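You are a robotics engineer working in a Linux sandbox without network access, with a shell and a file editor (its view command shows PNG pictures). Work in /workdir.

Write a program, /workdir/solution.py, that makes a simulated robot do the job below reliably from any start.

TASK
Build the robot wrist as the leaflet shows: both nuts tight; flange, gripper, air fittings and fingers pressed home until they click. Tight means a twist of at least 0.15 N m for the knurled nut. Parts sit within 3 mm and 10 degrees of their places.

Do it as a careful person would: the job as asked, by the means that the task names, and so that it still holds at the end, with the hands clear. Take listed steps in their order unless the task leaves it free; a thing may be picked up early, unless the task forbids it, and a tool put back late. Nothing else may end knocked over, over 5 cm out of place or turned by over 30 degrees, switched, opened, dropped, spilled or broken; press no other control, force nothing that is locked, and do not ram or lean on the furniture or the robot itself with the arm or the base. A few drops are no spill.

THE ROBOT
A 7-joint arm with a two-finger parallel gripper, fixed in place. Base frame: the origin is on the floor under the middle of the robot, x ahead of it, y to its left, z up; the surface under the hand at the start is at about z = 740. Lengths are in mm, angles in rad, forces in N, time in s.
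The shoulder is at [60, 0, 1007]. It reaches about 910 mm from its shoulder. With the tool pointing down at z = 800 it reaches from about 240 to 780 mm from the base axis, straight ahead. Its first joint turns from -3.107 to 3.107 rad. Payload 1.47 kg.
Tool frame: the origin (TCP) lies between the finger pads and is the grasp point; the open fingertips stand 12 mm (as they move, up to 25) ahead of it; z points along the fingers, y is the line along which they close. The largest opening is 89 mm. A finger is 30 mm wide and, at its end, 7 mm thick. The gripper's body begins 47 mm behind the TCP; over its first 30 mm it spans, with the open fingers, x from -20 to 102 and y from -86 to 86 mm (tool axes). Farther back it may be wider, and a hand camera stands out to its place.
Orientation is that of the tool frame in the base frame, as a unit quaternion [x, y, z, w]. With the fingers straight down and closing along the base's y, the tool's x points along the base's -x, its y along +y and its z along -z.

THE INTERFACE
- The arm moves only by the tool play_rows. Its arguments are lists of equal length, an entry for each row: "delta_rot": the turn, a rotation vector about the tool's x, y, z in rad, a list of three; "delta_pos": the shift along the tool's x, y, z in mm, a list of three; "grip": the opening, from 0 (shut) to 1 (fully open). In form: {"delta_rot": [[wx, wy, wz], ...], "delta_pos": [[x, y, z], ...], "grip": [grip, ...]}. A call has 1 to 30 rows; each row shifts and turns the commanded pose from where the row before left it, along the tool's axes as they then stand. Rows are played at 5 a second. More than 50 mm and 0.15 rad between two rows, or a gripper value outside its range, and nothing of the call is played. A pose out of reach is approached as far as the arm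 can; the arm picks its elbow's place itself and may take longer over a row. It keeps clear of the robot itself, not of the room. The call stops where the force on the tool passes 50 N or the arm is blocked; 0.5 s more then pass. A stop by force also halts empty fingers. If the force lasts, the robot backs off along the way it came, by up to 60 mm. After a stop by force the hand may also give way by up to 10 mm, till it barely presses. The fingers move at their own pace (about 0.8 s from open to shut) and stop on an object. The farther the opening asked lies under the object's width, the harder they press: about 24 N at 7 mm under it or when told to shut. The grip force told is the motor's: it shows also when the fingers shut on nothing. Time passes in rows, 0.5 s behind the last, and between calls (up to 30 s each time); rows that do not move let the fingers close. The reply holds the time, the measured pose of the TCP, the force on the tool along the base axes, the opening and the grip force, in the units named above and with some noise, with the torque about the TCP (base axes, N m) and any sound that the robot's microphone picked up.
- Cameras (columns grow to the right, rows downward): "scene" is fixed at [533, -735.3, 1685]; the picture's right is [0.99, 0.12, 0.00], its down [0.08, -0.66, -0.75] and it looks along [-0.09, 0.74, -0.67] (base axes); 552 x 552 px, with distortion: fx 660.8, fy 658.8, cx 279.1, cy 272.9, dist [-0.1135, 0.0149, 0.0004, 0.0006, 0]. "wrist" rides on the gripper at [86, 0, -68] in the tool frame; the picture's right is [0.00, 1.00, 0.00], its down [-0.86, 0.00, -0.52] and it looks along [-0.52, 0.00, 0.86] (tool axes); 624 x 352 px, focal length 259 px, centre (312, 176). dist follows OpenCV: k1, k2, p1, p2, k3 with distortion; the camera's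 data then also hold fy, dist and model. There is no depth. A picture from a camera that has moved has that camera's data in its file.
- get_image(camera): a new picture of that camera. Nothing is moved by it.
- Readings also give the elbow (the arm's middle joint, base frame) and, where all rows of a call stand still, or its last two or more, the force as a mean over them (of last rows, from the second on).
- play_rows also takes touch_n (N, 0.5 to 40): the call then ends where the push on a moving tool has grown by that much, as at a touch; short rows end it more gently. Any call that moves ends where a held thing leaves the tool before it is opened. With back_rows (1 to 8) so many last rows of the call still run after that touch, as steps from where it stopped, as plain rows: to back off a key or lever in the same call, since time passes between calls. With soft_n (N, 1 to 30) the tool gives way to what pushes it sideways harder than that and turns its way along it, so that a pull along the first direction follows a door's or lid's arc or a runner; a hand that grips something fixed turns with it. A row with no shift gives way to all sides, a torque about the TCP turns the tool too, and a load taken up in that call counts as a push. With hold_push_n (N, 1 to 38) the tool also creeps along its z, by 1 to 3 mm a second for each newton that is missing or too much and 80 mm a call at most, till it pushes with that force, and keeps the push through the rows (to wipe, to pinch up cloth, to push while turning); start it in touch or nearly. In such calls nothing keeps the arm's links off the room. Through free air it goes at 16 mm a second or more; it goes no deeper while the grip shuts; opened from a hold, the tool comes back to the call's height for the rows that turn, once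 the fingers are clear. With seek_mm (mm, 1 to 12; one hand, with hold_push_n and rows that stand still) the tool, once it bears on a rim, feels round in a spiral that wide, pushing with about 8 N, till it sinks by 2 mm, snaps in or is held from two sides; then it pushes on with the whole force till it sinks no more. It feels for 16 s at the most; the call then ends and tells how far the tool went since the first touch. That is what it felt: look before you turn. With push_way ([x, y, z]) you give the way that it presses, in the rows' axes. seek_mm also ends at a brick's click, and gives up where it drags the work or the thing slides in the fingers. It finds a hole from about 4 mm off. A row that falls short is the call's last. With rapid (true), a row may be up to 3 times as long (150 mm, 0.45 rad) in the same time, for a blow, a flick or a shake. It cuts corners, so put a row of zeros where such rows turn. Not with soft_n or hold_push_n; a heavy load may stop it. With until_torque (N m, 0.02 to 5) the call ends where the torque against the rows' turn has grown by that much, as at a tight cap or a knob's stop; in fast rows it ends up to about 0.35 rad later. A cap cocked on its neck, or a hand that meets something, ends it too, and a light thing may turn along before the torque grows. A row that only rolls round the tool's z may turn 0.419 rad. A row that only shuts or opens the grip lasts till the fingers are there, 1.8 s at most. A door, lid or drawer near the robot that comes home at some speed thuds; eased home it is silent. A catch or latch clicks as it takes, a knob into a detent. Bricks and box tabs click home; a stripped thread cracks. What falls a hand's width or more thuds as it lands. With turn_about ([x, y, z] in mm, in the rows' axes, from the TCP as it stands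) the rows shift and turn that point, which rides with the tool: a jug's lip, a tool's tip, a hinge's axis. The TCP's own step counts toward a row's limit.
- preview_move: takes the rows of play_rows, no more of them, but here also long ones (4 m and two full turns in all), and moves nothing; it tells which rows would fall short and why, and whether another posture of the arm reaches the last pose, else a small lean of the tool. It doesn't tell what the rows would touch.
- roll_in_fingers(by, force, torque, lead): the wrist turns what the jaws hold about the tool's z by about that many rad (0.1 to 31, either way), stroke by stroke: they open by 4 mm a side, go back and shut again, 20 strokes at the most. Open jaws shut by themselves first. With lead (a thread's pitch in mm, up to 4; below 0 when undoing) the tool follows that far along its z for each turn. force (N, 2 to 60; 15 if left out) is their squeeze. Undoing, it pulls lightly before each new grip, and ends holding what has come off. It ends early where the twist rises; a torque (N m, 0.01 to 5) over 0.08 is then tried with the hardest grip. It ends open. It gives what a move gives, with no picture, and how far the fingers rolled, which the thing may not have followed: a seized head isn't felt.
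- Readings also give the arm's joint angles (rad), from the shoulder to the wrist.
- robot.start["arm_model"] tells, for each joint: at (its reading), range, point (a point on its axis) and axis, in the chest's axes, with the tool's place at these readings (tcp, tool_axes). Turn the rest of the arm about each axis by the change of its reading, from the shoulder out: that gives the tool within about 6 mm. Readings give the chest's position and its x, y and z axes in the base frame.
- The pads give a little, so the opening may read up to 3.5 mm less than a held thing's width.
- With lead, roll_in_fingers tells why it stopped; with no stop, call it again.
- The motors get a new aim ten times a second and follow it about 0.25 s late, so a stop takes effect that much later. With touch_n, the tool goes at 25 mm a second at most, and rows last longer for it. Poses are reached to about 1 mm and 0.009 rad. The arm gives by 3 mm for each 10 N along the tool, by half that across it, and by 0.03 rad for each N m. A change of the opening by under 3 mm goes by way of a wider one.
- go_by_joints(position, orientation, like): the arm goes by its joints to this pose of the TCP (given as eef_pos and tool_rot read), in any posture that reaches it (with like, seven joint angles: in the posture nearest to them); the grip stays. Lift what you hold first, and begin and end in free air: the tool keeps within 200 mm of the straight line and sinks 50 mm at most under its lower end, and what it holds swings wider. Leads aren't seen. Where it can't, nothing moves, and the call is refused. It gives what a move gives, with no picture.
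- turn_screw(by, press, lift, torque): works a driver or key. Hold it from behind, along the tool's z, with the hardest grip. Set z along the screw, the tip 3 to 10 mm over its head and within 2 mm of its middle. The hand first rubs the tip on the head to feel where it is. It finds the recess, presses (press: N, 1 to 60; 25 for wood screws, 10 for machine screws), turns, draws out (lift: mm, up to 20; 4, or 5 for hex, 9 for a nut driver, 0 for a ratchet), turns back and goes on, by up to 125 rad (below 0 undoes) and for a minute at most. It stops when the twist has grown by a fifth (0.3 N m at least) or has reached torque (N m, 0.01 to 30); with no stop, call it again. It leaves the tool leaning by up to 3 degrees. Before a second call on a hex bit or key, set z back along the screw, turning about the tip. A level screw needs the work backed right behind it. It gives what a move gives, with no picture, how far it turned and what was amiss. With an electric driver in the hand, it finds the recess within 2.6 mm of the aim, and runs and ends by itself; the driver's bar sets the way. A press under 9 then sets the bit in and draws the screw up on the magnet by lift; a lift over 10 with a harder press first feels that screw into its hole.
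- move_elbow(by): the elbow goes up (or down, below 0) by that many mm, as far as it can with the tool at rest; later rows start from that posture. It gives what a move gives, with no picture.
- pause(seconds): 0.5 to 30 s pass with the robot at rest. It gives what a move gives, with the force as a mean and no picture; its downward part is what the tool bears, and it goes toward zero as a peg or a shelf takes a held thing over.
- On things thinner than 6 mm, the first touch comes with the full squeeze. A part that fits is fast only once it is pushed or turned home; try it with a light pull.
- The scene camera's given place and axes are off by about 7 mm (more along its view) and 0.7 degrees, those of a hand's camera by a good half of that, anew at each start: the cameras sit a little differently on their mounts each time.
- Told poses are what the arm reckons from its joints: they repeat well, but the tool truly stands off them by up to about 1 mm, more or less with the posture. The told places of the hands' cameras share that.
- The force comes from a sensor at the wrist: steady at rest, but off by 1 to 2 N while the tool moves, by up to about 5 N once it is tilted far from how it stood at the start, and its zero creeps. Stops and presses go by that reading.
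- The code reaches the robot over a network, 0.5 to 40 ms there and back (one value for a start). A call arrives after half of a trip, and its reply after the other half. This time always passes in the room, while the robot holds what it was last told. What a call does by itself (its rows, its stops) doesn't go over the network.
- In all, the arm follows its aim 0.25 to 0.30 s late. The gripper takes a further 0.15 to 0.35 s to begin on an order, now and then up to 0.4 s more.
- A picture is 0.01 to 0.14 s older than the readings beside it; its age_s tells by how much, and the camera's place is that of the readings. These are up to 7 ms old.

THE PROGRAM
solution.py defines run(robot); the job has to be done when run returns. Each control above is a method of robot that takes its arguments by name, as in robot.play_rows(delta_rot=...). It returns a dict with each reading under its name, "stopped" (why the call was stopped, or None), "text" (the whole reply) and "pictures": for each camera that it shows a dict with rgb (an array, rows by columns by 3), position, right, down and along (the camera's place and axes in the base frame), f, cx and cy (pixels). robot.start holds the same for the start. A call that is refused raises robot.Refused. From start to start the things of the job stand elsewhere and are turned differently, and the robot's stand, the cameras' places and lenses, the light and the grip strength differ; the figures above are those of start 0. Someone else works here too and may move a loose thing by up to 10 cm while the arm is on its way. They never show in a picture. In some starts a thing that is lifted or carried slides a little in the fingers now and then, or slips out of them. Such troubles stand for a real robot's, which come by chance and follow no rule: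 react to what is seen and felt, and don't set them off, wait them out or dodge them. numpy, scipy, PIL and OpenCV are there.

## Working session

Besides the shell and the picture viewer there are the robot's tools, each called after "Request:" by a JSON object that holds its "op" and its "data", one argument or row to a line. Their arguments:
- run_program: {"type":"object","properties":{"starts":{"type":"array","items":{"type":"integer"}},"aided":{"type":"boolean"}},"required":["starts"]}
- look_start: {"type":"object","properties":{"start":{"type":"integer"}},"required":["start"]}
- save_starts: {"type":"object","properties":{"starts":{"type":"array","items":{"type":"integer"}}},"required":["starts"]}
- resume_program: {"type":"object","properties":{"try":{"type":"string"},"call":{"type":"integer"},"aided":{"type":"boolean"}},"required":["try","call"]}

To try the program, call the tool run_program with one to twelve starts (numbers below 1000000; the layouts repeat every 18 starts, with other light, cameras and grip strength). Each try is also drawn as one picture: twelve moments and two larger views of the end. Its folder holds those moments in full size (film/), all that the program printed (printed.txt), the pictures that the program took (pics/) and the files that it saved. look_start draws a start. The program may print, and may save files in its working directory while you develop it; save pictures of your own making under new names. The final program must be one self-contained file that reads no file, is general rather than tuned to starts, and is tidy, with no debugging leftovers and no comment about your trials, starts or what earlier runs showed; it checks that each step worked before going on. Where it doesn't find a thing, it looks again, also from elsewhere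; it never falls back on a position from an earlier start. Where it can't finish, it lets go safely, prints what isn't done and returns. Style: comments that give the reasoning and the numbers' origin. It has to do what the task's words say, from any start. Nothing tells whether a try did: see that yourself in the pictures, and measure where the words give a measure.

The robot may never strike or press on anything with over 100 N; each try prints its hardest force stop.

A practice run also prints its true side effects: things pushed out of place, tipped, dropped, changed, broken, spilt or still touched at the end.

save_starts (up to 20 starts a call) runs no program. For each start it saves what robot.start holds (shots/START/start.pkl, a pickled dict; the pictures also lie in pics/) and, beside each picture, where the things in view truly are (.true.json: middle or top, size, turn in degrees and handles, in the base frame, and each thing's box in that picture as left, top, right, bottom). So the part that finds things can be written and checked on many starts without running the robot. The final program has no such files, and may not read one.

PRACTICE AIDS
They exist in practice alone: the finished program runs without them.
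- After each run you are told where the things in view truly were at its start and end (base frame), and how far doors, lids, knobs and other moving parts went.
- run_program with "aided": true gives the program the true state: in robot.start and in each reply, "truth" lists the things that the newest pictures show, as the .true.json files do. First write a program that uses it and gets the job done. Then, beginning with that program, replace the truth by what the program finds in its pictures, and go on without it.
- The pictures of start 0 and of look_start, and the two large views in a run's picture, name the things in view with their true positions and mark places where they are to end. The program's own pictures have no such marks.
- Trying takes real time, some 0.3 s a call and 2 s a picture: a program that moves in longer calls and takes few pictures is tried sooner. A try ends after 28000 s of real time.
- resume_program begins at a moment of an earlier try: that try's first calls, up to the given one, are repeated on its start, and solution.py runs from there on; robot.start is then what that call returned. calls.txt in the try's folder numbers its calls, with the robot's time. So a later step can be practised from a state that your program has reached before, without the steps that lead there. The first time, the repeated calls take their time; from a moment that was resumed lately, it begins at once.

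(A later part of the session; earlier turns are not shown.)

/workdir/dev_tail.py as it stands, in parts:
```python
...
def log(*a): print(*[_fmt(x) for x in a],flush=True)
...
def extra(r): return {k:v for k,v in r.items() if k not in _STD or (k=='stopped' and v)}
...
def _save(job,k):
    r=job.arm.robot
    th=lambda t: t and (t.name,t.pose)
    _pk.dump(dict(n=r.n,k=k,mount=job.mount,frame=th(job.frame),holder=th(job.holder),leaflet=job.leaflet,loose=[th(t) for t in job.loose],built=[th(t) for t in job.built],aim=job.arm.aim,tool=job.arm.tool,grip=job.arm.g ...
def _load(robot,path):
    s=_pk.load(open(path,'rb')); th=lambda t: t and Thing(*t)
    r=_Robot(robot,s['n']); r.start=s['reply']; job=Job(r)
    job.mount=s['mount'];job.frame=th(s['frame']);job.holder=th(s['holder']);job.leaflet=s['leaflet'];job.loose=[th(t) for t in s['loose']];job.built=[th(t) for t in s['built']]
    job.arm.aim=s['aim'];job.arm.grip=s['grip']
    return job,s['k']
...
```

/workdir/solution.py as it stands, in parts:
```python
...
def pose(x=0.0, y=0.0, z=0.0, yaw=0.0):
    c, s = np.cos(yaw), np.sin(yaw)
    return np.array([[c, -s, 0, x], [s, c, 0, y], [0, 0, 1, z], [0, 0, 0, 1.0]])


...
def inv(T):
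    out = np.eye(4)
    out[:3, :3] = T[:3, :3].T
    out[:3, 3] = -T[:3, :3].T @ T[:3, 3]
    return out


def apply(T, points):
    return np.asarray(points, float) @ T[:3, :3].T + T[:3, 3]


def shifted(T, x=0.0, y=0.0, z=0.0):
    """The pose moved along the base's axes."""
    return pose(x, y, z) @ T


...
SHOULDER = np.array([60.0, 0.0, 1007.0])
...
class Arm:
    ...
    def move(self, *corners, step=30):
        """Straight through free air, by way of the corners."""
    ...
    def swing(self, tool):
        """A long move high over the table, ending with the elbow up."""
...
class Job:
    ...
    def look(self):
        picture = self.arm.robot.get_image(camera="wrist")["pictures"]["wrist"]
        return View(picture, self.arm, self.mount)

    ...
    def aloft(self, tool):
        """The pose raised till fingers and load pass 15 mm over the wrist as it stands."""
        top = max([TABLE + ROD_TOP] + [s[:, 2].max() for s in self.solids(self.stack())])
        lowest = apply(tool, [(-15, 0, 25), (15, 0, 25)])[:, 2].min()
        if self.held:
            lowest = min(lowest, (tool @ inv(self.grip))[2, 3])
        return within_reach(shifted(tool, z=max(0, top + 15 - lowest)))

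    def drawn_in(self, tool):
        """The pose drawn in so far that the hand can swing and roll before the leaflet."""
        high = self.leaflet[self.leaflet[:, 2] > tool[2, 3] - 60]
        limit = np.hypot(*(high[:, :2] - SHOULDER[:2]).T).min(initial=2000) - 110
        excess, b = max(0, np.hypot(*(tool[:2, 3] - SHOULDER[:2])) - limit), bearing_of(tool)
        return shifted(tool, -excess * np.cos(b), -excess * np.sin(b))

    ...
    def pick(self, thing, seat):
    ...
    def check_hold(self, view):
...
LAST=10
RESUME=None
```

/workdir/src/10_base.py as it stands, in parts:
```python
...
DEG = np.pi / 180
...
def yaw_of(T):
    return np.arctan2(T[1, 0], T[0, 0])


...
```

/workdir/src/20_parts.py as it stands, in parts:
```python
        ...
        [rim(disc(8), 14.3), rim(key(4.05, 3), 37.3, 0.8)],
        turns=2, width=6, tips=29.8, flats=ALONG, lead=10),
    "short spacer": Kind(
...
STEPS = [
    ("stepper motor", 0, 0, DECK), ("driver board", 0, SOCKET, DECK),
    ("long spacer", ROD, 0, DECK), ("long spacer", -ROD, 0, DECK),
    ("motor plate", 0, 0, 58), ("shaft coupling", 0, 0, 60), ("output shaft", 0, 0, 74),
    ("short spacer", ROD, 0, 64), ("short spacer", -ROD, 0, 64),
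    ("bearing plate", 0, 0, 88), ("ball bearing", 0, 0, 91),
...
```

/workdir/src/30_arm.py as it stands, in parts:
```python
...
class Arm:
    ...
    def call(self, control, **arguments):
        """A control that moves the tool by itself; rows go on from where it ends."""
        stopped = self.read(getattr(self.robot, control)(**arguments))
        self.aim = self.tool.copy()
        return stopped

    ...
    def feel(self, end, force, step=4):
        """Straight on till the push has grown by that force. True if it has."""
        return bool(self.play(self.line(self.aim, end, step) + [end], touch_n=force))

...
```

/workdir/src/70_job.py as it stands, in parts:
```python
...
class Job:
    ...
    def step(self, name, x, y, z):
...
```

```bash
cd /workdir && tail -40 runs/009_start0/printed.txt && sed -n 118,140p runs/009_start0/calls.txt | cut -c1-400 && ls runs/009_start0 runs/009_start0/pics runs/009_start0/film
```

```text
   fitted <-0.25 0.25 0.00 | 0.0 0.0 0.0> 0.58
   truth [[47.4, 0.4, 20.2, 14, 0]]
STEP 3 long spacer call 68
   seen <-0.09 0.38 -0.00 | 0.0 0.0 -0.0> 1.00
   gripped 17.90 24.30 [-0.16  0.26  0.01] <-0.40 -0.32 -0.25 | -0.0 -0.2 0.1>
   landing 5.96 56.18 6.05
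   frame <-0.04 0.04 -0.31 | 0.0 0.0 0.1> 0.86
   in hand [ 0.91 -0.02  0.02] 0.75 17.50
   touch True [-0.11 -0.29 93.3 ] [ 0.   0.3 -0.2] None
   seek [-0.91  0.31 13.5 ] [-0.23  2.12  0.18] {}
   touch True [-0.71  0.51  1.1 ] [-0.8  1.2  0.1] None
   frame <0.45 0.13 0.22 | 0.0 0.0 -0.3> 0.91
   fitted <-0.21 0.13 0.00 | 0.0 0.0 0.0> 0.38
   truth [[47.0, 0.4, 20.3, 15, 0], [-44.9, -0.3, 20.3, -18, 0]]
STEP 4 motor plate call 87
   seen <1.03 0.29 0.00 | 0.0 0.0 -0.2> 0.89
   gripped 52.10 23.90 [-0.18  0.23  0.06] <-0.24 -0.05 -0.62 | 0.0 0.1 -0.1>
   landing 24.01 58.56 0.69
   frame <-0.53 -0.30 0.26 | 0.0 0.0 0.2> 0.85
   in hand [-0.36  0.2  -0.08] 0.72 52.10
   touch True [0.01 0.09 0.02] [ 0.1 -0.3  0.7] None
   frame <0.46 0.40 0.07 | 0.0 0.0 -0.0> 0.98
   fitted <-0.85 -0.61 0.00 | 0.0 0.0 -0.0> 0.84
   truth [[1.0, -0.7, 57.9, 180, 0]]
STEP 5 shaft coupling call 104
   seen <0.82 -0.22 0.00 | 0.0 0.0 -6.0> 0.57
   gripped 20.10 24.30 [-0.02  0.22 -0.13] <0.02 0.39 0.05 | -0.2 0.2 0.1>
   landing 6.09 -69.41 6.08
   frame <0.22 0.00 0.06 | 0.0 0.0 0.0> 0.79
   in hand [-1.03  0.13  0.  ] 0.58 20.10
   touch True [0.09 0.03 8.29] [-0.3  0.1 -0.8] None
   seek [-1.01  0.93 -0.91] [ 0.32 -1.09  7.23] {'the tool went since the first touch': [-1.4, 0.7, -0.8]}
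   frame <-0.44 0.25 0.77 | 0.0 0.0 -0.1> 0.99
   fitted <1.03 -0.81 -0.00 | 0.0 0.0 -6.6> 0.64
   truth [[2.0, -0.4, 59.1, -177, 0]]
STEP 6 output shaft call 123
   seen <1.17 -0.23 -0.00 | 0.0 0.0 -0.6> 0.81
   gripped 6.10 23.50 [ 0.15  0.07 -0.51] <0.24 0.10 0.26 | -0.2 -0.2 0.0>
   landing 2.28 58.48 19.29
TROUBLE the arm met something: the held thing left the tool; the commanded pose is now the measured one
118 224.8 s play_rows
119 226.7 s play_rows
120 227.8 s play_rows
121 228.8 s play_rows
122 229.8 s play_rows
123 229.8 s get_image
124 231.6 s play_rows
125 233.6 s go_by_joints
126 236.0 s play_rows
127 236.0 s get_image
128 237.9 s play_rows
129 239.5 s play_rows
130 240.8 s play_rows
131 243.6 s play_rows
132 247.1 s go_by_joints
runs/009_start0:
calls.txt
film
film.png
pics
printed.txt
shown.png
solution.py
state00.pkl
state01.pkl
state02.pkl
state03.pkl
state04.pkl
state05.pkl
state06.pkl
state07.pkl

runs/009_start0/film:
00_0s.png
01_20s.png
02_35s.png
03_53s.png
04_72s.png
05_86s.png
06_104s.png
07_120s.png
08_152s.png
09_181s.png
10_203s.png
11_247s.png

runs/009_start0/pics:
000_scene.json
000_scene.png
000_wrist.json
000_wrist.png
005_wrist.json
005_wrist.png
010_wrist.json
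010_wrist.png
015_wrist.json
015_wrist.png
020_wrist.json
020_wrist.png
025_wrist.json
025_wrist.png
034_wrist.json
034_wrist.png
041_wrist.json
041_wrist.png
047_wrist.json
047_wrist.png
055_wrist.json
055_wrist.png
064_wrist.json
064_wrist.png
069_wrist.json
069_wrist.png
078_wrist.json
078_wrist.png
085_wrist.json
085_wrist.png
090_wrist.json
090_wrist.png
099_wrist.json
099_wrist.png
108_wrist.json
108_wrist.png
113_wrist.json
113_wrist.png
121_wrist.json
121_wrist.png
128_wrist.json
128_wrist.png
133_wrist.json
133_wrist.png
141_wrist.json
141_wrist.png
150_wrist.json
150_wrist.png
154_wrist.json
154_wrist.png
```

View /workdir/runs/009_start0/film.png

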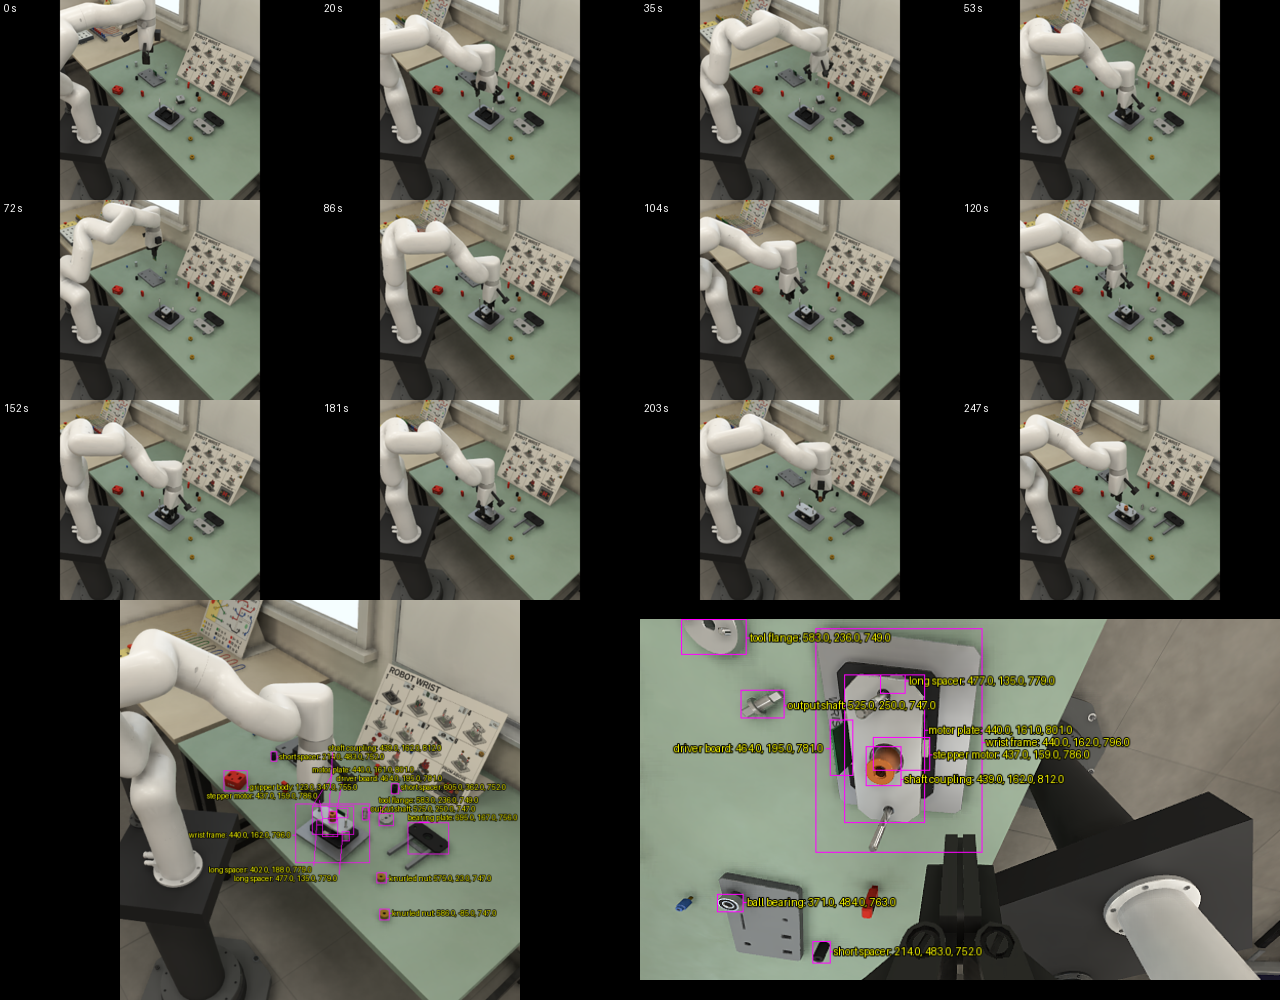

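```bash
cd /workdir && python3 -c "
import pickle,numpy as np
np.set_printoptions(precision=1,suppress=True)
s=pickle.load(open('runs/009_start0/state06.pkl','rb'))
for n,T in s['loose']: print(n,T[:3,3])
print(s['frame'])
print(s['reply'].keys())
print(s['reply']['text'])
"; cat shots/0/pics/*scene.true.json | head -c 1500
```

```text
short spacer [214. 483. 740.]
short spacer [605. 362. 740.]
bearing plate [695. 167. 752.]
output shaft [390. 629. 740.]
ball bearing [373. 486. 759.]
knurled nut [575.  23. 740.]
knurled nut [586. -85. 740.]
tool flange [583. 236. 740.]
gripper body [123. 347. 740.]
gripper finger [281. 322. 740.]
gripper finger [550. 432. 740.]
air fitting [121. 608. 740.]
air fitting [394. 563. 740.]
('frame', array([[ -0.8,  -0.6,   0. , 440.4],
       [  0.6,  -0.8,   0. , 160.5],
       [  0. ,   0. ,   1. , 740.9],
       [  0. ,   0. ,   0. ,   1. ]]))
dict_keys(['stopped', 'text', 't', 'eef_pos', 'tool_rot', 'force', 'ft_torque', 'opening', 'grasp_force', 'joint angles', 'elbow', "joints allow a turn about the tool's z of", 'chest position', 'chest axes', 'truth'])
t: 229.8
eef_pos: [439.6, 136.1, 892.9]
tool_rot: [0.7, 0.714, 0.006, 0.002]
force: [-0.2, 0.5, -0.4]
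ft_torque: [-0.08, -0.03, -0.01]
opening: 88.2
grasp_force: 0.1
joint angles: [0.339, -0.131, 0.005, 2.414, 0.002, 0.843, -1.248]
elbow: [72.8, 4.9, 1303.8]
joints allow a turn about the tool's z of: [4.363, -1.745]
chest position: [-0.1, 0.0, 1007.0]
chest axes: [[1.0, 0.0, -0.0001], [0.0, 1.0, 0.0], [0.0001, 0.0, 1.0]]
{"time_s": 0.0, "things": [{"name": "wrist frame", "centre": [440.0, 162.0, 796.0], "size": [160.0, 130.0, 113.0], "yaw": 145.0, "tilt": 0, "foot_top_z": [740.0, 853.0], "box": [242, 271, 344, 362]}, {"name": "stepper motor", "centre": [506.0, 291.0, 765.0], "size": [42.0, 49.0, 51.0], "yaw": 115.0, "tilt": 0, "foot_top_z": [740.0, 791.0], "box": [318, 262, 346, 291]}, {"name": "driver board", "centre": [326.0, 527.0, 765.0], "size": [36.0, 8.0, 42.0], "yaw": -45.0, "tilt": 2, "foot_top_z": [744.0, 786.0], "box": [257, 192, 267, 211]}, {"name": "long spacer", "centre": [475.0, 464.0, 759.0], "size": [18.0, 18.0, 38.0], "yaw": -118.0, "tilt": 0, "foot_top_z": [740.0, 778.0], "box": [317, 216, 326, 234]}, {"name": "short spacer", "centre": [214.0, 483.0, 752.0], "size": [18.0, 18.0, 24.0], "yaw": -89.0, "tilt": 0, "foot_top_z": [740.0, 764.0], "box": [208, 209, 216, 222]}, {"name": "long spacer", "centre": [181.0, 633.0, 759.0], "size": [18.0, 18.0, 38.0], "yaw": -113.0, "tilt": 0, "foot_top_z": [740.0, 778.0], "box": [206, 169, 215, 186]}, {"name": "short spacer", "centre": [605.0, 362.0, 752.0], "size": [18.0, 18.0, 24.0], "yaw": -126.0, "tilt": 0, "foot_top_z": [740.0, 764.0], "box": [374, 253, 384, 267]}, {"name": "motor plate", "centre": [639.0, 109.0, 755.0], "size": [114.0, 52.0, 6.0], "yaw": -44.0, "tilt": 0, "foot_top_z": [752.0, 758.0], "box": [368, 325, 425, 371]}, {"name": "bearing plate", "centre": [695.0, 167.0, 756.0], "size": [114.0, 52.0,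 8.0], "yaw": -44.0, "t
```

View /workdir/runs/009_start0/shown.png

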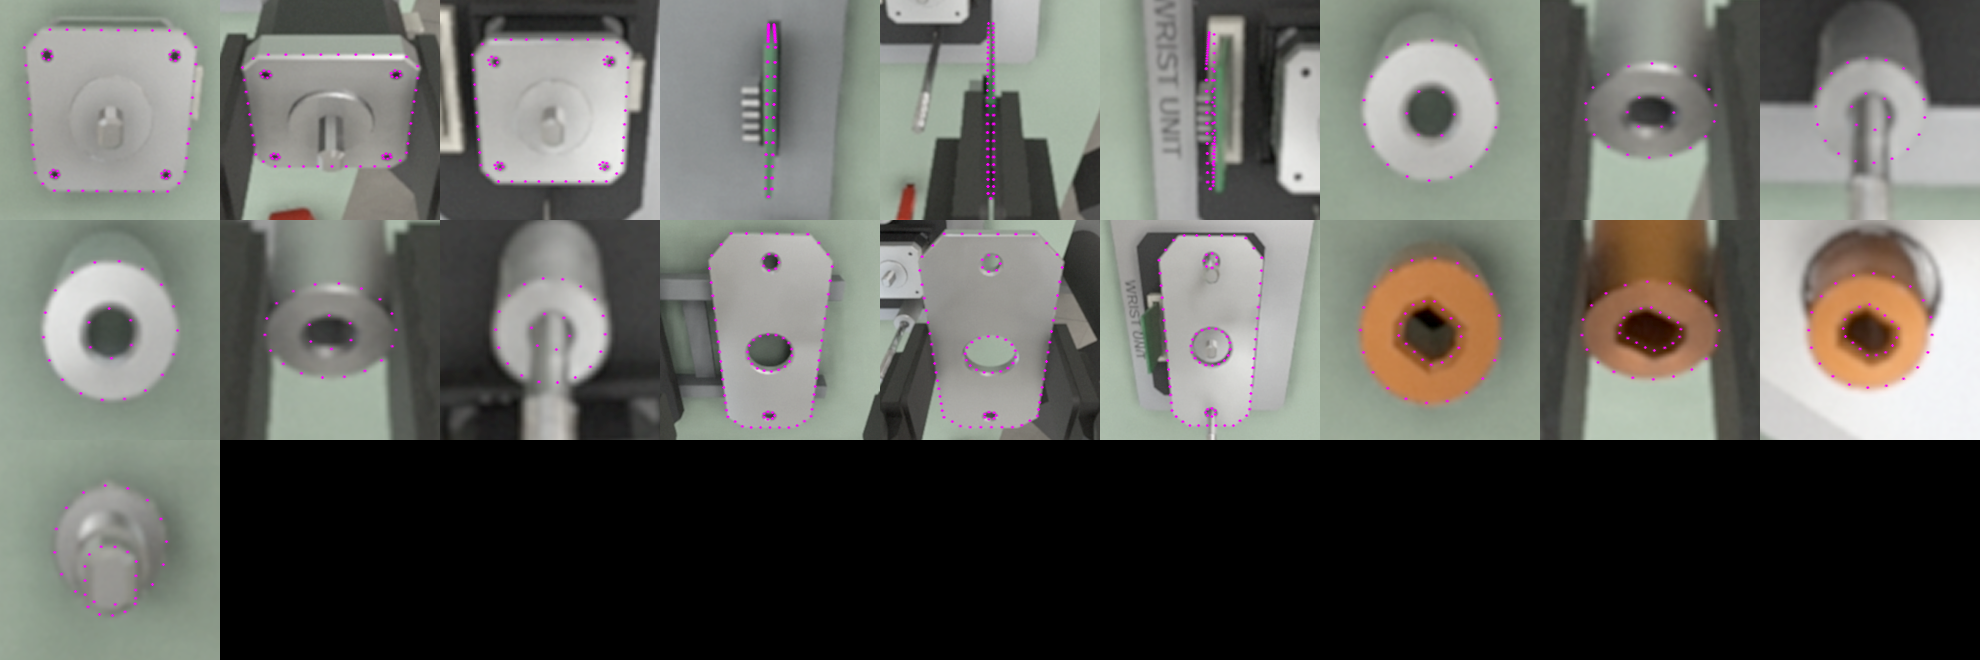

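```bash
cd /workdir && cat > mk.sh <<'EOF'
#!/bin/bash
# [EXP=file] mk.sh LAST [state file]
cd /workdir; cat src/*.py dev_tail.py $EXP > solution.py
echo "LAST=${1:-99}" >> solution.py
if [ -n "$2" ]; then echo "RESUME='/workdir/$2'" >> solution.py; python3 -c "import pickle;print('call',pickle.load(open('$2','rb'))['n'])"; else echo "RESUME=None" >> solution.py; fi
python3 -m py_compile solution.py
EOF
cat > tmp/e1.py <<'EOF'

def run(robot):
    job,k=_load(robot,RESUME); arm=job.arm
    thing=next(t for t in job.loose if t.name=='output shaft')
    job.pick(thing, job.frame.pose@pose(0,0,74))
    def st(tag):
        v=job.look()
        tr=[t for t in arm.robot.last_truth if t['name']=='output shaft']
        log(tag,arm.reply['t'],arm.opening,arm.reply['grasp_force'],[(apply(inv(arm.tool),t['centre']).round(1),t['tilt']) for t in tr])
        job.check_hold(v)
    st('gripped')
    up=job.aloft(arm.aim); arm.move(shifted(arm.aim,z=30)); st('lift')
    arm.move(up); st('up')
    arm.move(job.drawn_in(up)); st('in')
    for i in range(6):
        T=pose(*SHOULDER)@pose(yaw=-0.12)@pose(*-SHOULDER)@arm.aim
        arm.move(T); st('leg')
    for i in range(4):
        T=pose(*SHOULDER)@pose(yaw=0.7*(-1)**i)@pose(*-SHOULDER)@arm.aim
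        arm.swing(T); st('swing')
EOF
EXP=tmp/e1.py ./mk.sh 6 runs/009_start0/state06.pkl
```

```text
call 123
```

Request:
{"op": "resume_program", "data": {
  "try": "009_start0",
  "call": 123,
  "aided": true
}}

```text
start 0: the program crashed; ended at 255 s after 27 calls; force stops 0; side effects: none; picture: runs/010_start0/film.png
truly, at the start (base frame, mm): wrist frame middle [440.0, 162.0, 796.0], turned 145.0 degrees; stepper motor middle [506.0, 291.0, 765.0], turned 115.0 degrees; driver board middle [326.0, 527.0, 765.0], turned -45.0 degrees; long spacer middle [475.0, 464.0, 759.0], turned -118.0 degrees; short spacer middle [214.0, 483.0, 752.0], turned -89.0 degrees; long spacer middle [181.0, 633.0, 759.0], turned -113.0 degrees; short spacer middle [605.0, 362.0, 752.0], turned -126.0 degrees; motor plate middle [639.0, 109.0, 755.0], turned -44.0 degrees; bearing plate middle [695.0, 167.0, 756.0], turned -44.0 degrees; shaft coupling middle [617.0, 321.0, 752.0], turned -38.0 degrees; output shaft middle [390.0, 629.0, 759.0], turned -24.0 degrees; ball bearing middle [373.0, 486.0, 763.0], turned -45.0 degrees; knurled nut middle [575.0, 23.0, 747.0], turned -81.0 degrees; knurled nut middle [586.0, -85.0, 747.0], turned 57.0 degrees; tool flange middle [583.0, 236.0, 749.0], turned 39.0 degrees; gripper body middle [123.0, 347.0, 755.0], turned 160.0 degrees
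truly, at the end (base frame, mm): wrist frame middle [440.0, 162.0, 796.0], turned 145.0 degrees; stepper motor middle [437.0, 159.0, 786.0], turned 145.0 degrees; driver board middle [464.0, 195.0, 781.0], turned 145.0 degrees; long spacer middle [402.0, 188.0, 779.0], turned 159.0 degrees; short spacer middle [214.0, 483.0, 752.0], turned -89.0 degrees; long spacer middle [477.0, 135.0, 779.0], turned 126.0 degrees; short spacer middle [605.0, 362.0, 752.0], turned -126.0 degrees; motor plate middle [440.0, 161.0, 801.0], turned -35.0 degrees; bearing plate middle [695.0, 167.0, 756.0], turned -44.0 degrees; shaft coupling middle [439.0, 162.0, 812.0], turned -33.0 degrees; output shaft middle [669.0, 305.0, 747.0], turned 10.0 degrees; ball bearing middle [371.0, 484.0, 763.0], turned -46.0 degrees; knurled nut middle [575.0, 23.0, 747.0], turned -81.0 degrees; knurled nut middle [586.0, -85.0, 747.0], turned 57.0 degrees; tool flange middle [583.0, 236.0, 749.0], turned 39.0 degrees; gripper body middle [123.0, 347.0, 755.0], turned 160.0 degrees
   seen <1.14 -0.05 -0.00 | 0.0 0.0 -0.8> 0.92
   gripped 6.10 23.30 [ 0.07  0.2  -0.19] <0.21 -0.08 -0.24 | 0.0 0.1 -0.0>
gripped 242.30 6.10 23.30 [(array([ 0.9,  0.1, 35.9]), 0)]
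   in hand [-0.54  0.26 -0.01] 0.63 6.10
lift 243.50 6.10 23.40 [(array([ 0.7, -0.1, 35.3]), 0)]
   in hand [-0.68 -0.58 -0.  ] 0.61 6.10
up 245.10 6.10 22.70 [(array([ 0.2, -0.3, 35.9]), 0)]
   in hand [-0.21 -0.67 -0.  ] 0.60 6.10
in 246.30 6.10 22.90 [(array([ 1. ,  0.4, 35.4]), 0)]
   in hand [-0.38 -0.4  -0.  ] 0.60 6.10
leg 247.70 6.10 23.00 [(array([ 0.6, -0.3, 35.5]), 0)]
   in hand [-0.3  -0.51 -0.  ] 0.60 6.10
leg 249.10 6.10 22.80 [(array([ 0.7, -0.4, 36.1]), 0)]
   in hand [-0.49 -0.42 -0.  ] 0.56 6.10
leg 250.50 6.10 22.80 [(array([ 0.4, -0.1, 35.3]), 0)]
   in hand [-0.51 -0.36 -0.  ] 0.52 6.10
leg 251.90 6.10 23.20 [(array([ 0.1,  0.2, 36. ]), 0)]
   in hand [-0.56 -0.37 -0.  ] 0.44 6.10
leg 253.30 6.10 23.50 [(array([ 0.3,  0.1, 35.9]), 0)]
   in hand [-1.16  0.07 -0.01] 0.68 6.10
leg 254.70 0.00 20.00 [(array([ 62.6,  17.7, 174.1]), 86)]
   in hand [-0.05 -0.03 -0.  ] 0.11 0.00
Traceback (most recent call last):
  File "solution.py", line 967, in run
    arm.swing(T); st('swing')
    ~~~~~~~~~^^^
  File "solution.py", line 385, in swing
    raise Trouble("the arm met something: " + stopped)
<run_path>.Trouble: the arm met something: the held thing left the tool; the commanded pose is now the measured one
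```

```bash
cd /workdir && sed -i 's/^    job,k=_load(robot,RESUME); arm=job.arm$/    job,k=_load(robot,RESUME); arm=job.arm; KINDS["output shaft"].tips=16.5; KINDS["output shaft"].width=10/' tmp/e1.py && EXP=tmp/e1.py ./mk.sh 6 runs/009_start0/state06.pkl
```

```text
call 123
```

Request:
{"op": "resume_program", "data": {
  "try": "009_start0",
  "call": 123,
  "aided": true
}}

```text
start 0: the program ran to its end; ended at 261 s after 34 calls; force stops 0; side effects: wr shaft is still touched; picture: runs/011_start0/film.png
truly, at the start (base frame, mm): wrist frame middle [440.0, 162.0, 796.0], turned 145.0 degrees; stepper motor middle [506.0, 291.0, 765.0], turned 115.0 degrees; driver board middle [326.0, 527.0, 765.0], turned -45.0 degrees; long spacer middle [475.0, 464.0, 759.0], turned -118.0 degrees; short spacer middle [214.0, 483.0, 752.0], turned -89.0 degrees; long spacer middle [181.0, 633.0, 759.0], turned -113.0 degrees; short spacer middle [605.0, 362.0, 752.0], turned -126.0 degrees; motor plate middle [639.0, 109.0, 755.0], turned -44.0 degrees; bearing plate middle [695.0, 167.0, 756.0], turned -44.0 degrees; shaft coupling middle [617.0, 321.0, 752.0], turned -38.0 degrees; output shaft middle [390.0, 629.0, 759.0], turned -24.0 degrees; ball bearing middle [373.0, 486.0, 763.0], turned -45.0 degrees; knurled nut middle [575.0, 23.0, 747.0], turned -81.0 degrees; knurled nut middle [586.0, -85.0, 747.0], turned 57.0 degrees; tool flange middle [583.0, 236.0, 749.0], turned 39.0 degrees; gripper body middle [123.0, 347.0, 755.0], turned 160.0 degrees
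truly, at the end (base frame, mm): wrist frame middle [440.0, 162.0, 796.0], turned 145.0 degrees; stepper motor middle [437.0, 159.0, 786.0], turned 145.0 degrees; driver board middle [464.0, 195.0, 781.0], turned 145.0 degrees; long spacer middle [402.0, 188.0, 779.0], turned 159.0 degrees; short spacer middle [214.0, 483.0, 752.0], turned -89.0 degrees; long spacer middle [477.0, 135.0, 779.0], turned 126.0 degrees; short spacer middle [605.0, 362.0, 752.0], turned -126.0 degrees; motor plate middle [440.0, 161.0, 801.0], turned -35.0 degrees; bearing plate middle [695.0, 167.0, 756.0], turned -44.0 degrees; shaft coupling middle [439.0, 162.0, 812.0], turned -33.0 degrees; output shaft middle [675.0, 233.0, 884.0], turned -66.0 degrees; ball bearing middle [371.0, 484.0, 763.0], turned -46.0 degrees; knurled nut middle [575.0, 23.0, 747.0], turned -81.0 degrees; knurled nut middle [586.0, -85.0, 747.0], turned 57.0 degrees; tool flange middle [583.0, 236.0, 749.0], turned 39.0 degrees; gripper body middle [123.0, 347.0, 755.0], turned 160.0 degrees
   seen <1.35 0.02 -0.00 | 0.0 0.0 5.7> 0.84
   gripped 9.50 24.10 [ 0.11  0.32 -0.4 ] <0.24 -0.05 -0.34 | 0.0 0.1 0.0>
gripped 241.50 9.50 24.10 [(array([ 1.1,  0.2, 22.9]), 1)]
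   in hand [-0.02  0.1  -0.  ] 0.47 9.50
lift 242.70 9.50 23.70 [(array([ 0.9,  0. , 23.2]), 1)]
   in hand [-1.15 -0.15 -0.01] 0.37 9.50
up 244.30 9.50 23.50 [(array([ 0.4, -0.2, 22.6]), 1)]
   in hand [-1.16 -0.06 -0.01] 0.40 9.50
in 245.50 9.50 23.70 [(array([ 0.7,  0.3, 22.6]), 1)]
   in hand [-1.3   0.07 -0.02] 0.68 9.50
leg 246.90 9.50 23.90 [(array([ 1. ,  0.1, 23.1]), 1)]
   in hand [-0.49 -0.3   0.  ] 0.55 9.50
leg 248.30 9.50 24.40 [(array([ 1. , -0.2, 23.3]), 1)]
   in hand [-0.18 -0.19  0.  ] 0.47 9.50
leg 249.80 9.50 23.80 [(array([ 1.5, -0.2, 23.1]), 1)]
   in hand [ 0.11 -0.03  0.  ] 0.52 9.50
leg 251.20 9.50 23.40 [(array([ 1. , -0.3, 23.2]), 1)]
   in hand [0.06 0.23 0.  ] 0.48 9.50
leg 252.70 9.50 24.30 [(array([ 1.2, -0.1, 23. ]), 0)]
   in hand [-0.78  0.42 -0.  ] 0.35 9.50
leg 254.10 9.50 24.30 [(array([ 1.3,  0. , 23.2]), 0)]
   in hand [-0.87  0.26 -0.  ] 0.32 9.50
swing 256.30 9.50 24.20 [(array([ 1.1, -0.6, 23.2]), 0)]
   in hand [ 0.09 -0.1   0.  ] 0.53 9.50
swing 257.90 9.50 23.90 [(array([ 0.3, -0.2, 25.7]), 1)]
   in hand [0.31 0.32 0.  ] 0.32 9.50
swing 259.50 9.50 23.50 [(array([ 1. ,  0.2, 25.8]), 1)]
   in hand [ 0.1   0.29 -0.  ] 0.44 9.50
swing 261.20 9.50 24.00 [(array([ 0.6,  0.1, 26.3]), 1)]
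   in hand [0.6  0.63 0.  ] 0.40 9.50
```

```bash
cd /workdir && sed -i 's/turns=2, width=6, tips=29.8, flats=ALONG, lead=10),/turns=2, width=10, tips=16.5, lead=10),/' src/20_parts.py && ./mk.sh 10 runs/009_start0/state06.pkl
```

```text
call 123
```

Request:
{"op": "resume_program", "data": {
  "try": "009_start0",
  "call": 123,
  "aided": true
}}

```text
start 0: the program ran to its end; ended at 365 s after 87 calls; force stops 0; side effects: none; picture: runs/012_start0/film.png
truly, at the start (base frame, mm): wrist frame middle [440.0, 162.0, 796.0], turned 145.0 degrees; stepper motor middle [506.0, 291.0, 765.0], turned 115.0 degrees; driver board middle [326.0, 527.0, 765.0], turned -45.0 degrees; long spacer middle [475.0, 464.0, 759.0], turned -118.0 degrees; short spacer middle [214.0, 483.0, 752.0], turned -89.0 degrees; long spacer middle [181.0, 633.0, 759.0], turned -113.0 degrees; short spacer middle [605.0, 362.0, 752.0], turned -126.0 degrees; motor plate middle [639.0, 109.0, 755.0], turned -44.0 degrees; bearing plate middle [695.0, 167.0, 756.0], turned -44.0 degrees; shaft coupling middle [617.0, 321.0, 752.0], turned -38.0 degrees; output shaft middle [390.0, 629.0, 759.0], turned -24.0 degrees; ball bearing middle [373.0, 486.0, 763.0], turned -45.0 degrees; knurled nut middle [575.0, 23.0, 747.0], turned -81.0 degrees; knurled nut middle [586.0, -85.0, 747.0], turned 57.0 degrees; tool flange middle [583.0, 236.0, 749.0], turned 39.0 degrees; gripper body middle [123.0, 347.0, 755.0], turned 160.0 degrees
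truly, at the end (base frame, mm): wrist frame middle [440.0, 162.0, 796.0], turned 145.0 degrees; stepper motor middle [437.0, 159.0, 786.0], turned 145.0 degrees; driver board middle [464.0, 195.0, 781.0], turned 145.0 degrees; long spacer middle [402.0, 188.0, 779.0], turned 159.0 degrees; long spacer middle [477.0, 135.0, 779.0], turned 126.0 degrees; short spacer middle [477.0, 135.0, 816.0], turned -126.0 degrees; motor plate middle [440.0, 161.0, 801.0], turned -35.0 degrees; bearing plate middle [440.0, 162.0, 832.0], turned -35.0 degrees; output shaft middle [440.0, 162.0, 832.0], turned -37.0 degrees; ball bearing middle [440.0, 162.0, 835.0], turned -35.0 degrees; knurled nut middle [575.0, 23.0, 747.0], turned -81.0 degrees; knurled nut middle [586.0, -85.0, 747.0], turned 57.0 degrees; tool flange middle [583.0, 236.0, 749.0], turned 39.0 degrees; gripper body middle [123.0, 347.0, 755.0], turned 160.0 degrees; gripper finger middle [281.0, 322.0, 761.0], turned -129.0 degrees; gripper finger middle [550.0, 432.0, 761.0], turned 172.0 degrees
0 | 0.0 0.0 -0.0> 0.96
   gripped 17.50 24.00 [ 0.08  0.13 -0.17] <0.69 0.30 -0.35 | 0.1 0.0 -0.1>
   landing 5.75 7.67 5.97
   frame <0.17 -0.20 -0.44 | 0.0 0.0 -0.0> 0.98
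   in hand [-0.43  0.17  0.01] 0.60 17.50
   touch True [ 0.4   0.45 47.41] [ 0.   0.2 -0.4] None
   seek [-1.3   0.05  0.11] [-1.    0.06  3.32] {'stopped': 'stopped in row 5: it sank and bears again, or is held from two sides; the commanded pose is now the measured one', 'the tool went since the first touch': [-1.8, -0.6, -47.2], 'stopped in row 5': 'it sank and bears again, or is held from two sides; the commanded pose is now the measured one'}
   frame <-0.33 0.21 0.40 | 0.0 0.0 -0.1> 0.97
   fitted <0.98 0.42 -0.00 | 0.0 0.0 0.0> 0.62
   truth [[47.3, 0.1, 63.7, 106, 0]]
STEP 8 short spacer call 158
   seen <-0.29 1.09 -0.00 | 0.0 0.0 0.0> 0.96
   gripped 17.90 23.70 [0.24 0.18 0.05] <-0.46 -0.37 -0.45 | -0.1 -0.1 -0.0>
   landing 5.75 -1.29 5.96
   frame <0.82 -0.38 -1.02 | 0.0 0.0 -0.0> 0.96
   in hand [-1.11  0.11  0.01] 0.66 17.90
   touch True [0.48 0.41 0.74] [-0.2 -0.1  0.4] None
   frame <-0.67 0.20 0.71 | 0.0 0.0 0.0> 0.96
   fitted <0.30 0.24 -0.00 | 0.0 0.0 0.0> 0.55
   truth [[47.1, 0.3, 64.0, 106, 0], [-44.7, -0.2, 64.0, 90, 0]]
STEP 9 bearing plate call 175
   seen <0.55 -0.48 -0.00 | 0.0 0.0 -0.1> 0.68
   gripped 52.10 23.80 [ 0.14  0.11 -0.05] <-0.28 0.23 0.08 | 0.2 -0.1 -0.1>
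   landing 2.57 58.45 16.71
   frame <-0.31 -0.33 -0.09 | 0.0 0.0 0.1> 0.87
   in hand [0.18 0.02 0.06] 0.78 52.10
   touch True [0.33 0.51 0.42] [0.1 0.  0.3] None
   frame <0.33 0.38 0.27 | 0.0 0.0 -0.1> 1.00
   fitted <-0.13 -0.60 -0.00 | 0.0 0.0 0.3> 0.59
   truth [[1.1, -0.7, 87.8, -179, 0]]
STEP 10 ball bearing call 192
   seen <0.48 -2.64 0.00 | 0.0 0.0 0.0> 0.78
   gripped 25.50 23.40 [ 0.08 -0.09 -0.21] <0.57 -0.30 -0.66 | -0.1 -0.0 -0.1>
   landing 4.68 -28.80 7.69
   frame <0.46 -0.37 -0.20 | 0.0 0.0 -0.1> 0.93
   in hand [-0.72  0.15 -0.02] 0.67 25.50
   touch True [ 0.49  0.07 11.05] [-0.1  0.   0.4] None
   seek [-0.11  0.07  1.35] [-1.61 -0.77  5.33] {'stopped': 'stopped in row 5: it sank and bears again, or is held from two sides; the commanded pose is now the measured one', 'the tool went since the first touch': [-0.9, -0.4, -9.3], 'stopped in row 5': 'it sank and bears again, or is held from two sides; the commanded pose is now the measured one'}
   frame <-0.19 0.22 0.30 | 0.0 0.0 0.1> 0.96
   fitted <0.16 -0.23 0.00 | 0.0 0.0 0.0> 0.78
   truth [[0.8, -0.6, 90.8, -179, 0]]
```

```bash
cd /workdir && head -22 runs/012_start0/printed.txt && ls runs/012_start0 runs/012_start0/pics | tr '\n' ' ' && cat runs/009_start0/pics/005_wrist.json
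```

```text
STEP 6 output shaft call 123
   seen <1.36 -0.06 0.00 | 0.0 0.0 1.0> 0.87
   gripped 9.50 24.10 [ 0.26  0.22 -0.3 ] <-0.17 0.25 -0.34 | 0.0 -0.1 -0.2>
   landing 5.22 -13.03 6.69
   frame <0.54 -0.30 -0.98 | 0.0 0.0 0.0> 0.93
   in hand [-0.94  0.09 -0.01] 0.31 9.50
   touch True [-0.04  0.58 -0.81] [0.1 0.4 0.5] None
   frame <-0.41 0.17 0.42 | 0.0 0.0 0.1> 0.97
   fitted <0.39 -0.75 0.00 | 0.0 0.0 -0.1> 0.76
   truth [[1.3, 0.5, 72.7, 178, 0]]
STEP 7 short spacer call 140
   seen <0.05 0.68 -0.00 | 0.0 0.0 -0.0> 0.96
   gripped 17.50 24.00 [ 0.08  0.13 -0.17] <0.69 0.30 -0.35 | 0.1 0.0 -0.1>
   landing 5.75 7.67 5.97
   frame <0.17 -0.20 -0.44 | 0.0 0.0 -0.0> 0.98
   in hand [-0.43  0.17  0.01] 0.60 17.50
   touch True [ 0.4   0.45 47.41] [ 0.   0.2 -0.4] None
   seek [-1.3   0.05  0.11] [-1.    0.06  3.32] {'stopped': 'stopped in row 5: it sank and bears again, or is held from two sides; the commanded pose is now the measured one', 'the tool went since the first touch': [-1.8, -0.6, -47.2], 'stopped in row 5': 'it sank and bears again, or is held from two sides; the commanded pose is now the measured one'}
   frame <-0.33 0.21 0.40 | 0.0 0.0 -0.1> 0.97
   fitted <0.98 0.42 -0.00 | 0.0 0.0 0.0> 0.62
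   truth [[47.3, 0.1, 63.7, 106, 0]]
STEP 8 short spacer call 158
runs/012_start0: calls.txt film film.png pics printed.txt shown.png solution.py state06.pkl state07.pkl state08.pkl state09.pkl state10.pkl state11.pkl  runs/012_start0/pics: 152_wrist.json 152_wrist.png 156_wrist.json 156_wrist.png 164_wrist.json 164_wrist.png 170_wrist.json 170_wrist.png 175_wrist.json 175_wrist.png 183_wrist.json 183_wrist.png 190_wrist.json 190_wrist.png 195_wrist.json 195_wrist.png 202_wrist.json 202_wrist.png 209_wrist.json 209_wrist.png 213_wrist.json 213_wrist.png 221_wrist.json 221_wrist.png 227_wrist.json 227_wrist.png 232_wrist.json 232_wrist.png 239_wrist.json 239_wrist.png 247_wrist.json 247_wrist.png {"position": [407.7, 81.7, 960.1], "right": [-0.9278, 0.3729, -0.0023], "down": [0.318, 0.7944, 0.5176], "along": [0.1949, 0.4796, -0.8556], "f": 259.0, "cx": 312.0, "cy": 176.0, "age_s": 0.04}
```

View /workdir/runs/012_start0/shown.png

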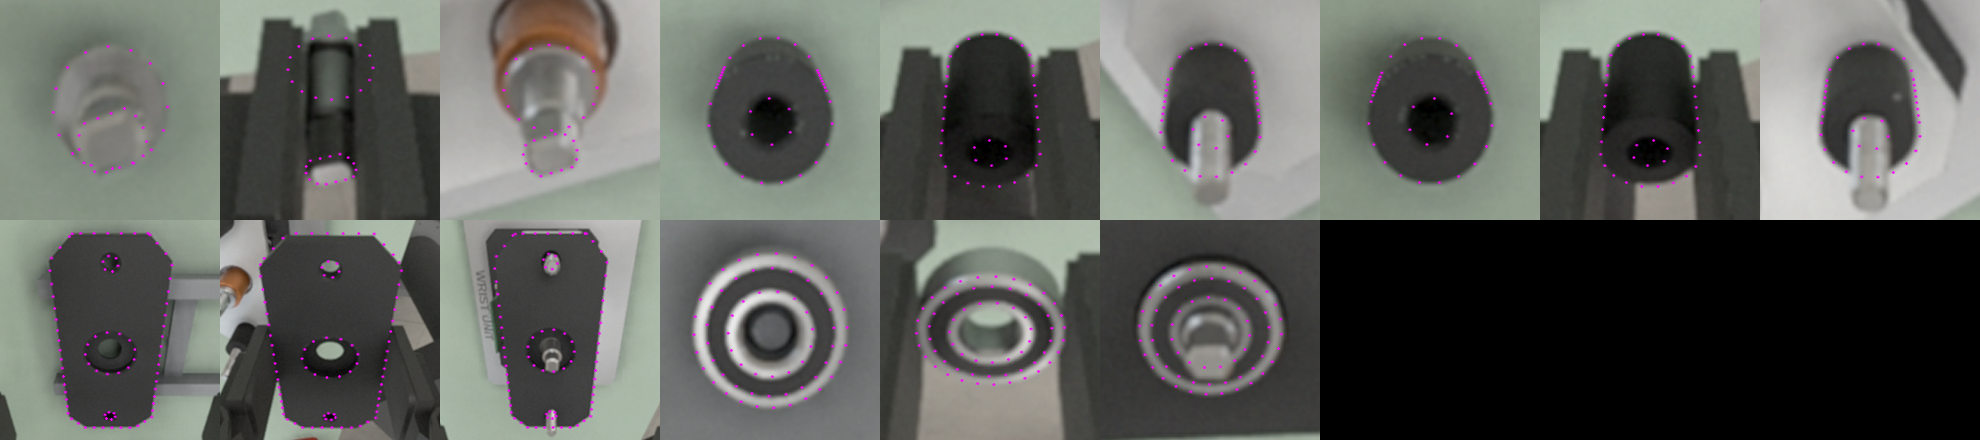

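```bash
cd /workdir && cat > tmp/e2.py <<'EOF'

def run(robot):
    job,k=_load(robot,RESUME); arm=job.arm
    def insert(tool):
        kind=job.held.kind
        touched = arm.feel(shifted(tool, z=-4), 4)
        log("   touch", touched, arm.tool[:3, 3] - tool[:3, 3], arm.force, arm.reply["ft_torque"],extra(arm.reply))
        for i in range(8):
            arm.call("roll_in_fingers",by=12.6,force=15,torque=0.2,lead=1.0)
            tr=[t for t in arm.robot.last_truth if t['name']=='knurled nut' and np.hypot(*(t['centre'][:2]-tool[:2,3]))<20]
            log("   roll", arm.reply['t'],arm.tool[:3, 3] - tool[:3, 3], yaw_of(arm.tool)/DEG,arm.force, arm.opening,arm.reply["ft_torque"],extra(arm.reply))
            job.look()
            tr=[t for t in arm.robot.last_truth if t['name']=='knurled nut' and np.hypot(*(t['centre'][:2]-tool[:2,3]))<20]
            log(tr)
            if i==0: log(arm.reply['text'])
            if arm.reply['stopped']: break
        arm.grip=arm.opening
    job.insert=insert
    _save(job,k)
    job.step(*STEPS[k])
    _save(job,k+1)
EOF
EXP=tmp/e2.py ./mk.sh 12 runs/012_start0/state11.pkl
```

```text
call 210
```

Request:
{"op": "resume_program", "data": {
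  "try": "012_start0",
  "call": 210,
  "aided": true
}}

```text
start 0: the program ran to its end; ended at 555 s after 25 calls; force stops 0; side effects: none; picture: runs/013_start0/film.png
truly, at the start (base frame, mm): wrist frame middle [440.0, 162.0, 796.0], turned 145.0 degrees; stepper motor middle [506.0, 291.0, 765.0], turned 115.0 degrees; driver board middle [326.0, 527.0, 765.0], turned -45.0 degrees; long spacer middle [475.0, 464.0, 759.0], turned -118.0 degrees; short spacer middle [214.0, 483.0, 752.0], turned -89.0 degrees; long spacer middle [181.0, 633.0, 759.0], turned -113.0 degrees; short spacer middle [605.0, 362.0, 752.0], turned -126.0 degrees; motor plate middle [639.0, 109.0, 755.0], turned -44.0 degrees; bearing plate middle [695.0, 167.0, 756.0], turned -44.0 degrees; shaft coupling middle [617.0, 321.0, 752.0], turned -38.0 degrees; output shaft middle [390.0, 629.0, 759.0], turned -24.0 degrees; ball bearing middle [373.0, 486.0, 763.0], turned -45.0 degrees; knurled nut middle [575.0, 23.0, 747.0], turned -81.0 degrees; knurled nut middle [586.0, -85.0, 747.0], turned 57.0 degrees; tool flange middle [583.0, 236.0, 749.0], turned 39.0 degrees; gripper body middle [123.0, 347.0, 755.0], turned 160.0 degrees
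truly, at the end (base frame, mm): wrist frame middle [439.0, 161.0, 796.0], turned 145.0 degrees; stepper motor middle [437.0, 158.0, 786.0], turned 145.0 degrees; driver board middle [463.0, 194.0, 781.0], turned 145.0 degrees; long spacer middle [401.0, 187.0, 779.0], turned 160.0 degrees; long spacer middle [476.0, 134.0, 779.0], turned 127.0 degrees; short spacer middle [476.0, 134.0, 816.0], turned -127.0 degrees; motor plate middle [439.0, 161.0, 801.0], turned -35.0 degrees; bearing plate middle [439.0, 161.0, 832.0], turned -35.0 degrees; output shaft middle [439.0, 161.0, 832.0], turned -35.0 degrees; ball bearing middle [439.0, 161.0, 835.0], turned -35.0 degrees; knurled nut middle [401.0, 187.0, 842.0], turned -68.0 degrees; knurled nut middle [586.0, -85.0, 747.0], turned 57.0 degrees; tool flange middle [583.0, 236.0, 749.0], turned 39.0 degrees; gripper body middle [123.0, 347.0, 755.0], turned 160.0 degrees; gripper finger middle [281.0, 322.0, 761.0], turned -129.0 degrees; air fitting middle [394.0, 563.0, 750.0], turned 8.0 degrees
   seen <0.15 0.65 -0.00 | 0.0 0.0 0.0> 0.98
   gripped 22.00 23.50 [ 0.07  0.07 -0.14] <0.45 -0.23 -0.37 | 0.1 -0.1 -0.1>
   landing 8.56 -4.42 3.68
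   frame <-0.23 0.89 -0.25 | 0.0 0.0 0.5> 0.95
   in hand [-0.65  0.19 -0.02] 0.68 22.00
   touch True [-0.52  0.4   6.  ] [ 0.1 -0.2  0.9] [0.02, 0.01, 0.01] {'stopped': "stopped in row 6: the force on the tool changed by as much as was asked; the commanded pose now lies on the row's line, as far along as the tool got", 'stopped in row 6': "the force on the tool changed by as much as was asked; the commanded pose now lies on the row's line, as far along as the tool got"}
   roll 439.70 [-0.42  0.2   3.5 ] 31.80 [ 0.23  0.04 -0.22] 32.70 [-0.01, 0.02, 0.0] {'fingers rolled': 12.601, 'strokes': 6}
[{'name': 'knurled nut', 'centre': [401.0, 187.0, 846.0], 'size': [22.0, 22.0, 13.0], 'yaw': -53.0, 'tilt': 0, 'foot_top_z': [840.0, 853.0]}]
t: 439.7
eef_pos: [402.3, 187.0, 868.1]
tool_rot: [0.962, 0.274, -0.003, -0.001]
force: [0.2, 0.1, -0.3]
mean force: [0.23, 0.04, -0.22]
ft_torque: [-0.01, 0.02, 0.0]
opening: 32.7
grasp_force: 0.1
joint angles: [0.298, -0.115, 0.199, 2.473, 0.037, 0.787, -0.086]
elbow: [74.0, 14.9, 1304.0]
chest position: [-0.1, 0.0, 1007.0]
chest axes: [[1.0, 0.0, 0.0], [0.0, 1.0, 0.0], [0.0, 0.0, 1.0]]
fingers rolled: 12.601
strokes: 6
   roll 489.60 [-0.42  0.2   1.7 ] 29.91 [ 0.11  0.57 -0.26] 32.70 [-0.02, 0.0, 0.01] {'fingers rolled': 12.601, 'strokes': 6}
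[{'name': 'knurled nut', 'centre': [401.0, 187.0, 844.0], 'size': [22.0, 22.0, 13.0], 'yaw': -58.0, 'tilt': 0, 'foot_top_z': [838.0, 851.0]}]
   roll 539.00 [-1.02 -0.1   0.3 ] 27.77 [-0.08  0.23 -0.25] 32.70 [-0.03, -0.01, -0.01] {'fingers rolled': 12.601, 'strokes': 6}
[{'name': 'knurled nut', 'centre': [401.0, 187.0, 842.0], 'size': [22.0, 22.0, 13.0], 'yaw': -61.0, 'tilt': 0, 'foot_top_z': [836.0, 849.0]}]
   roll 551.30 [-1.02  0.    0.3 ] 18.42 [ 0.23  0.15 -0.24] 32.70 [-0.02, 0.03, 0.0] {'stopped': 'the twist at the wrist rose to the torque asked for', 'fingers rolled': 0.017, 'strokes': 2}
[{'name': 'knurled nut', 'centre': [401.0, 187.0, 842.0], 'size': [22.0, 22.0, 13.0], 'yaw': -68.0, 'tilt': 0, 'foot_top_z': [836.0, 849.0]}]
   frame <-0.11 0.29 0.02 | 0.0 0.0 0.3> 0.97
   fitted <0.08 -0.25 0.00 | 0.0 0.0 0.0> 0.68
```

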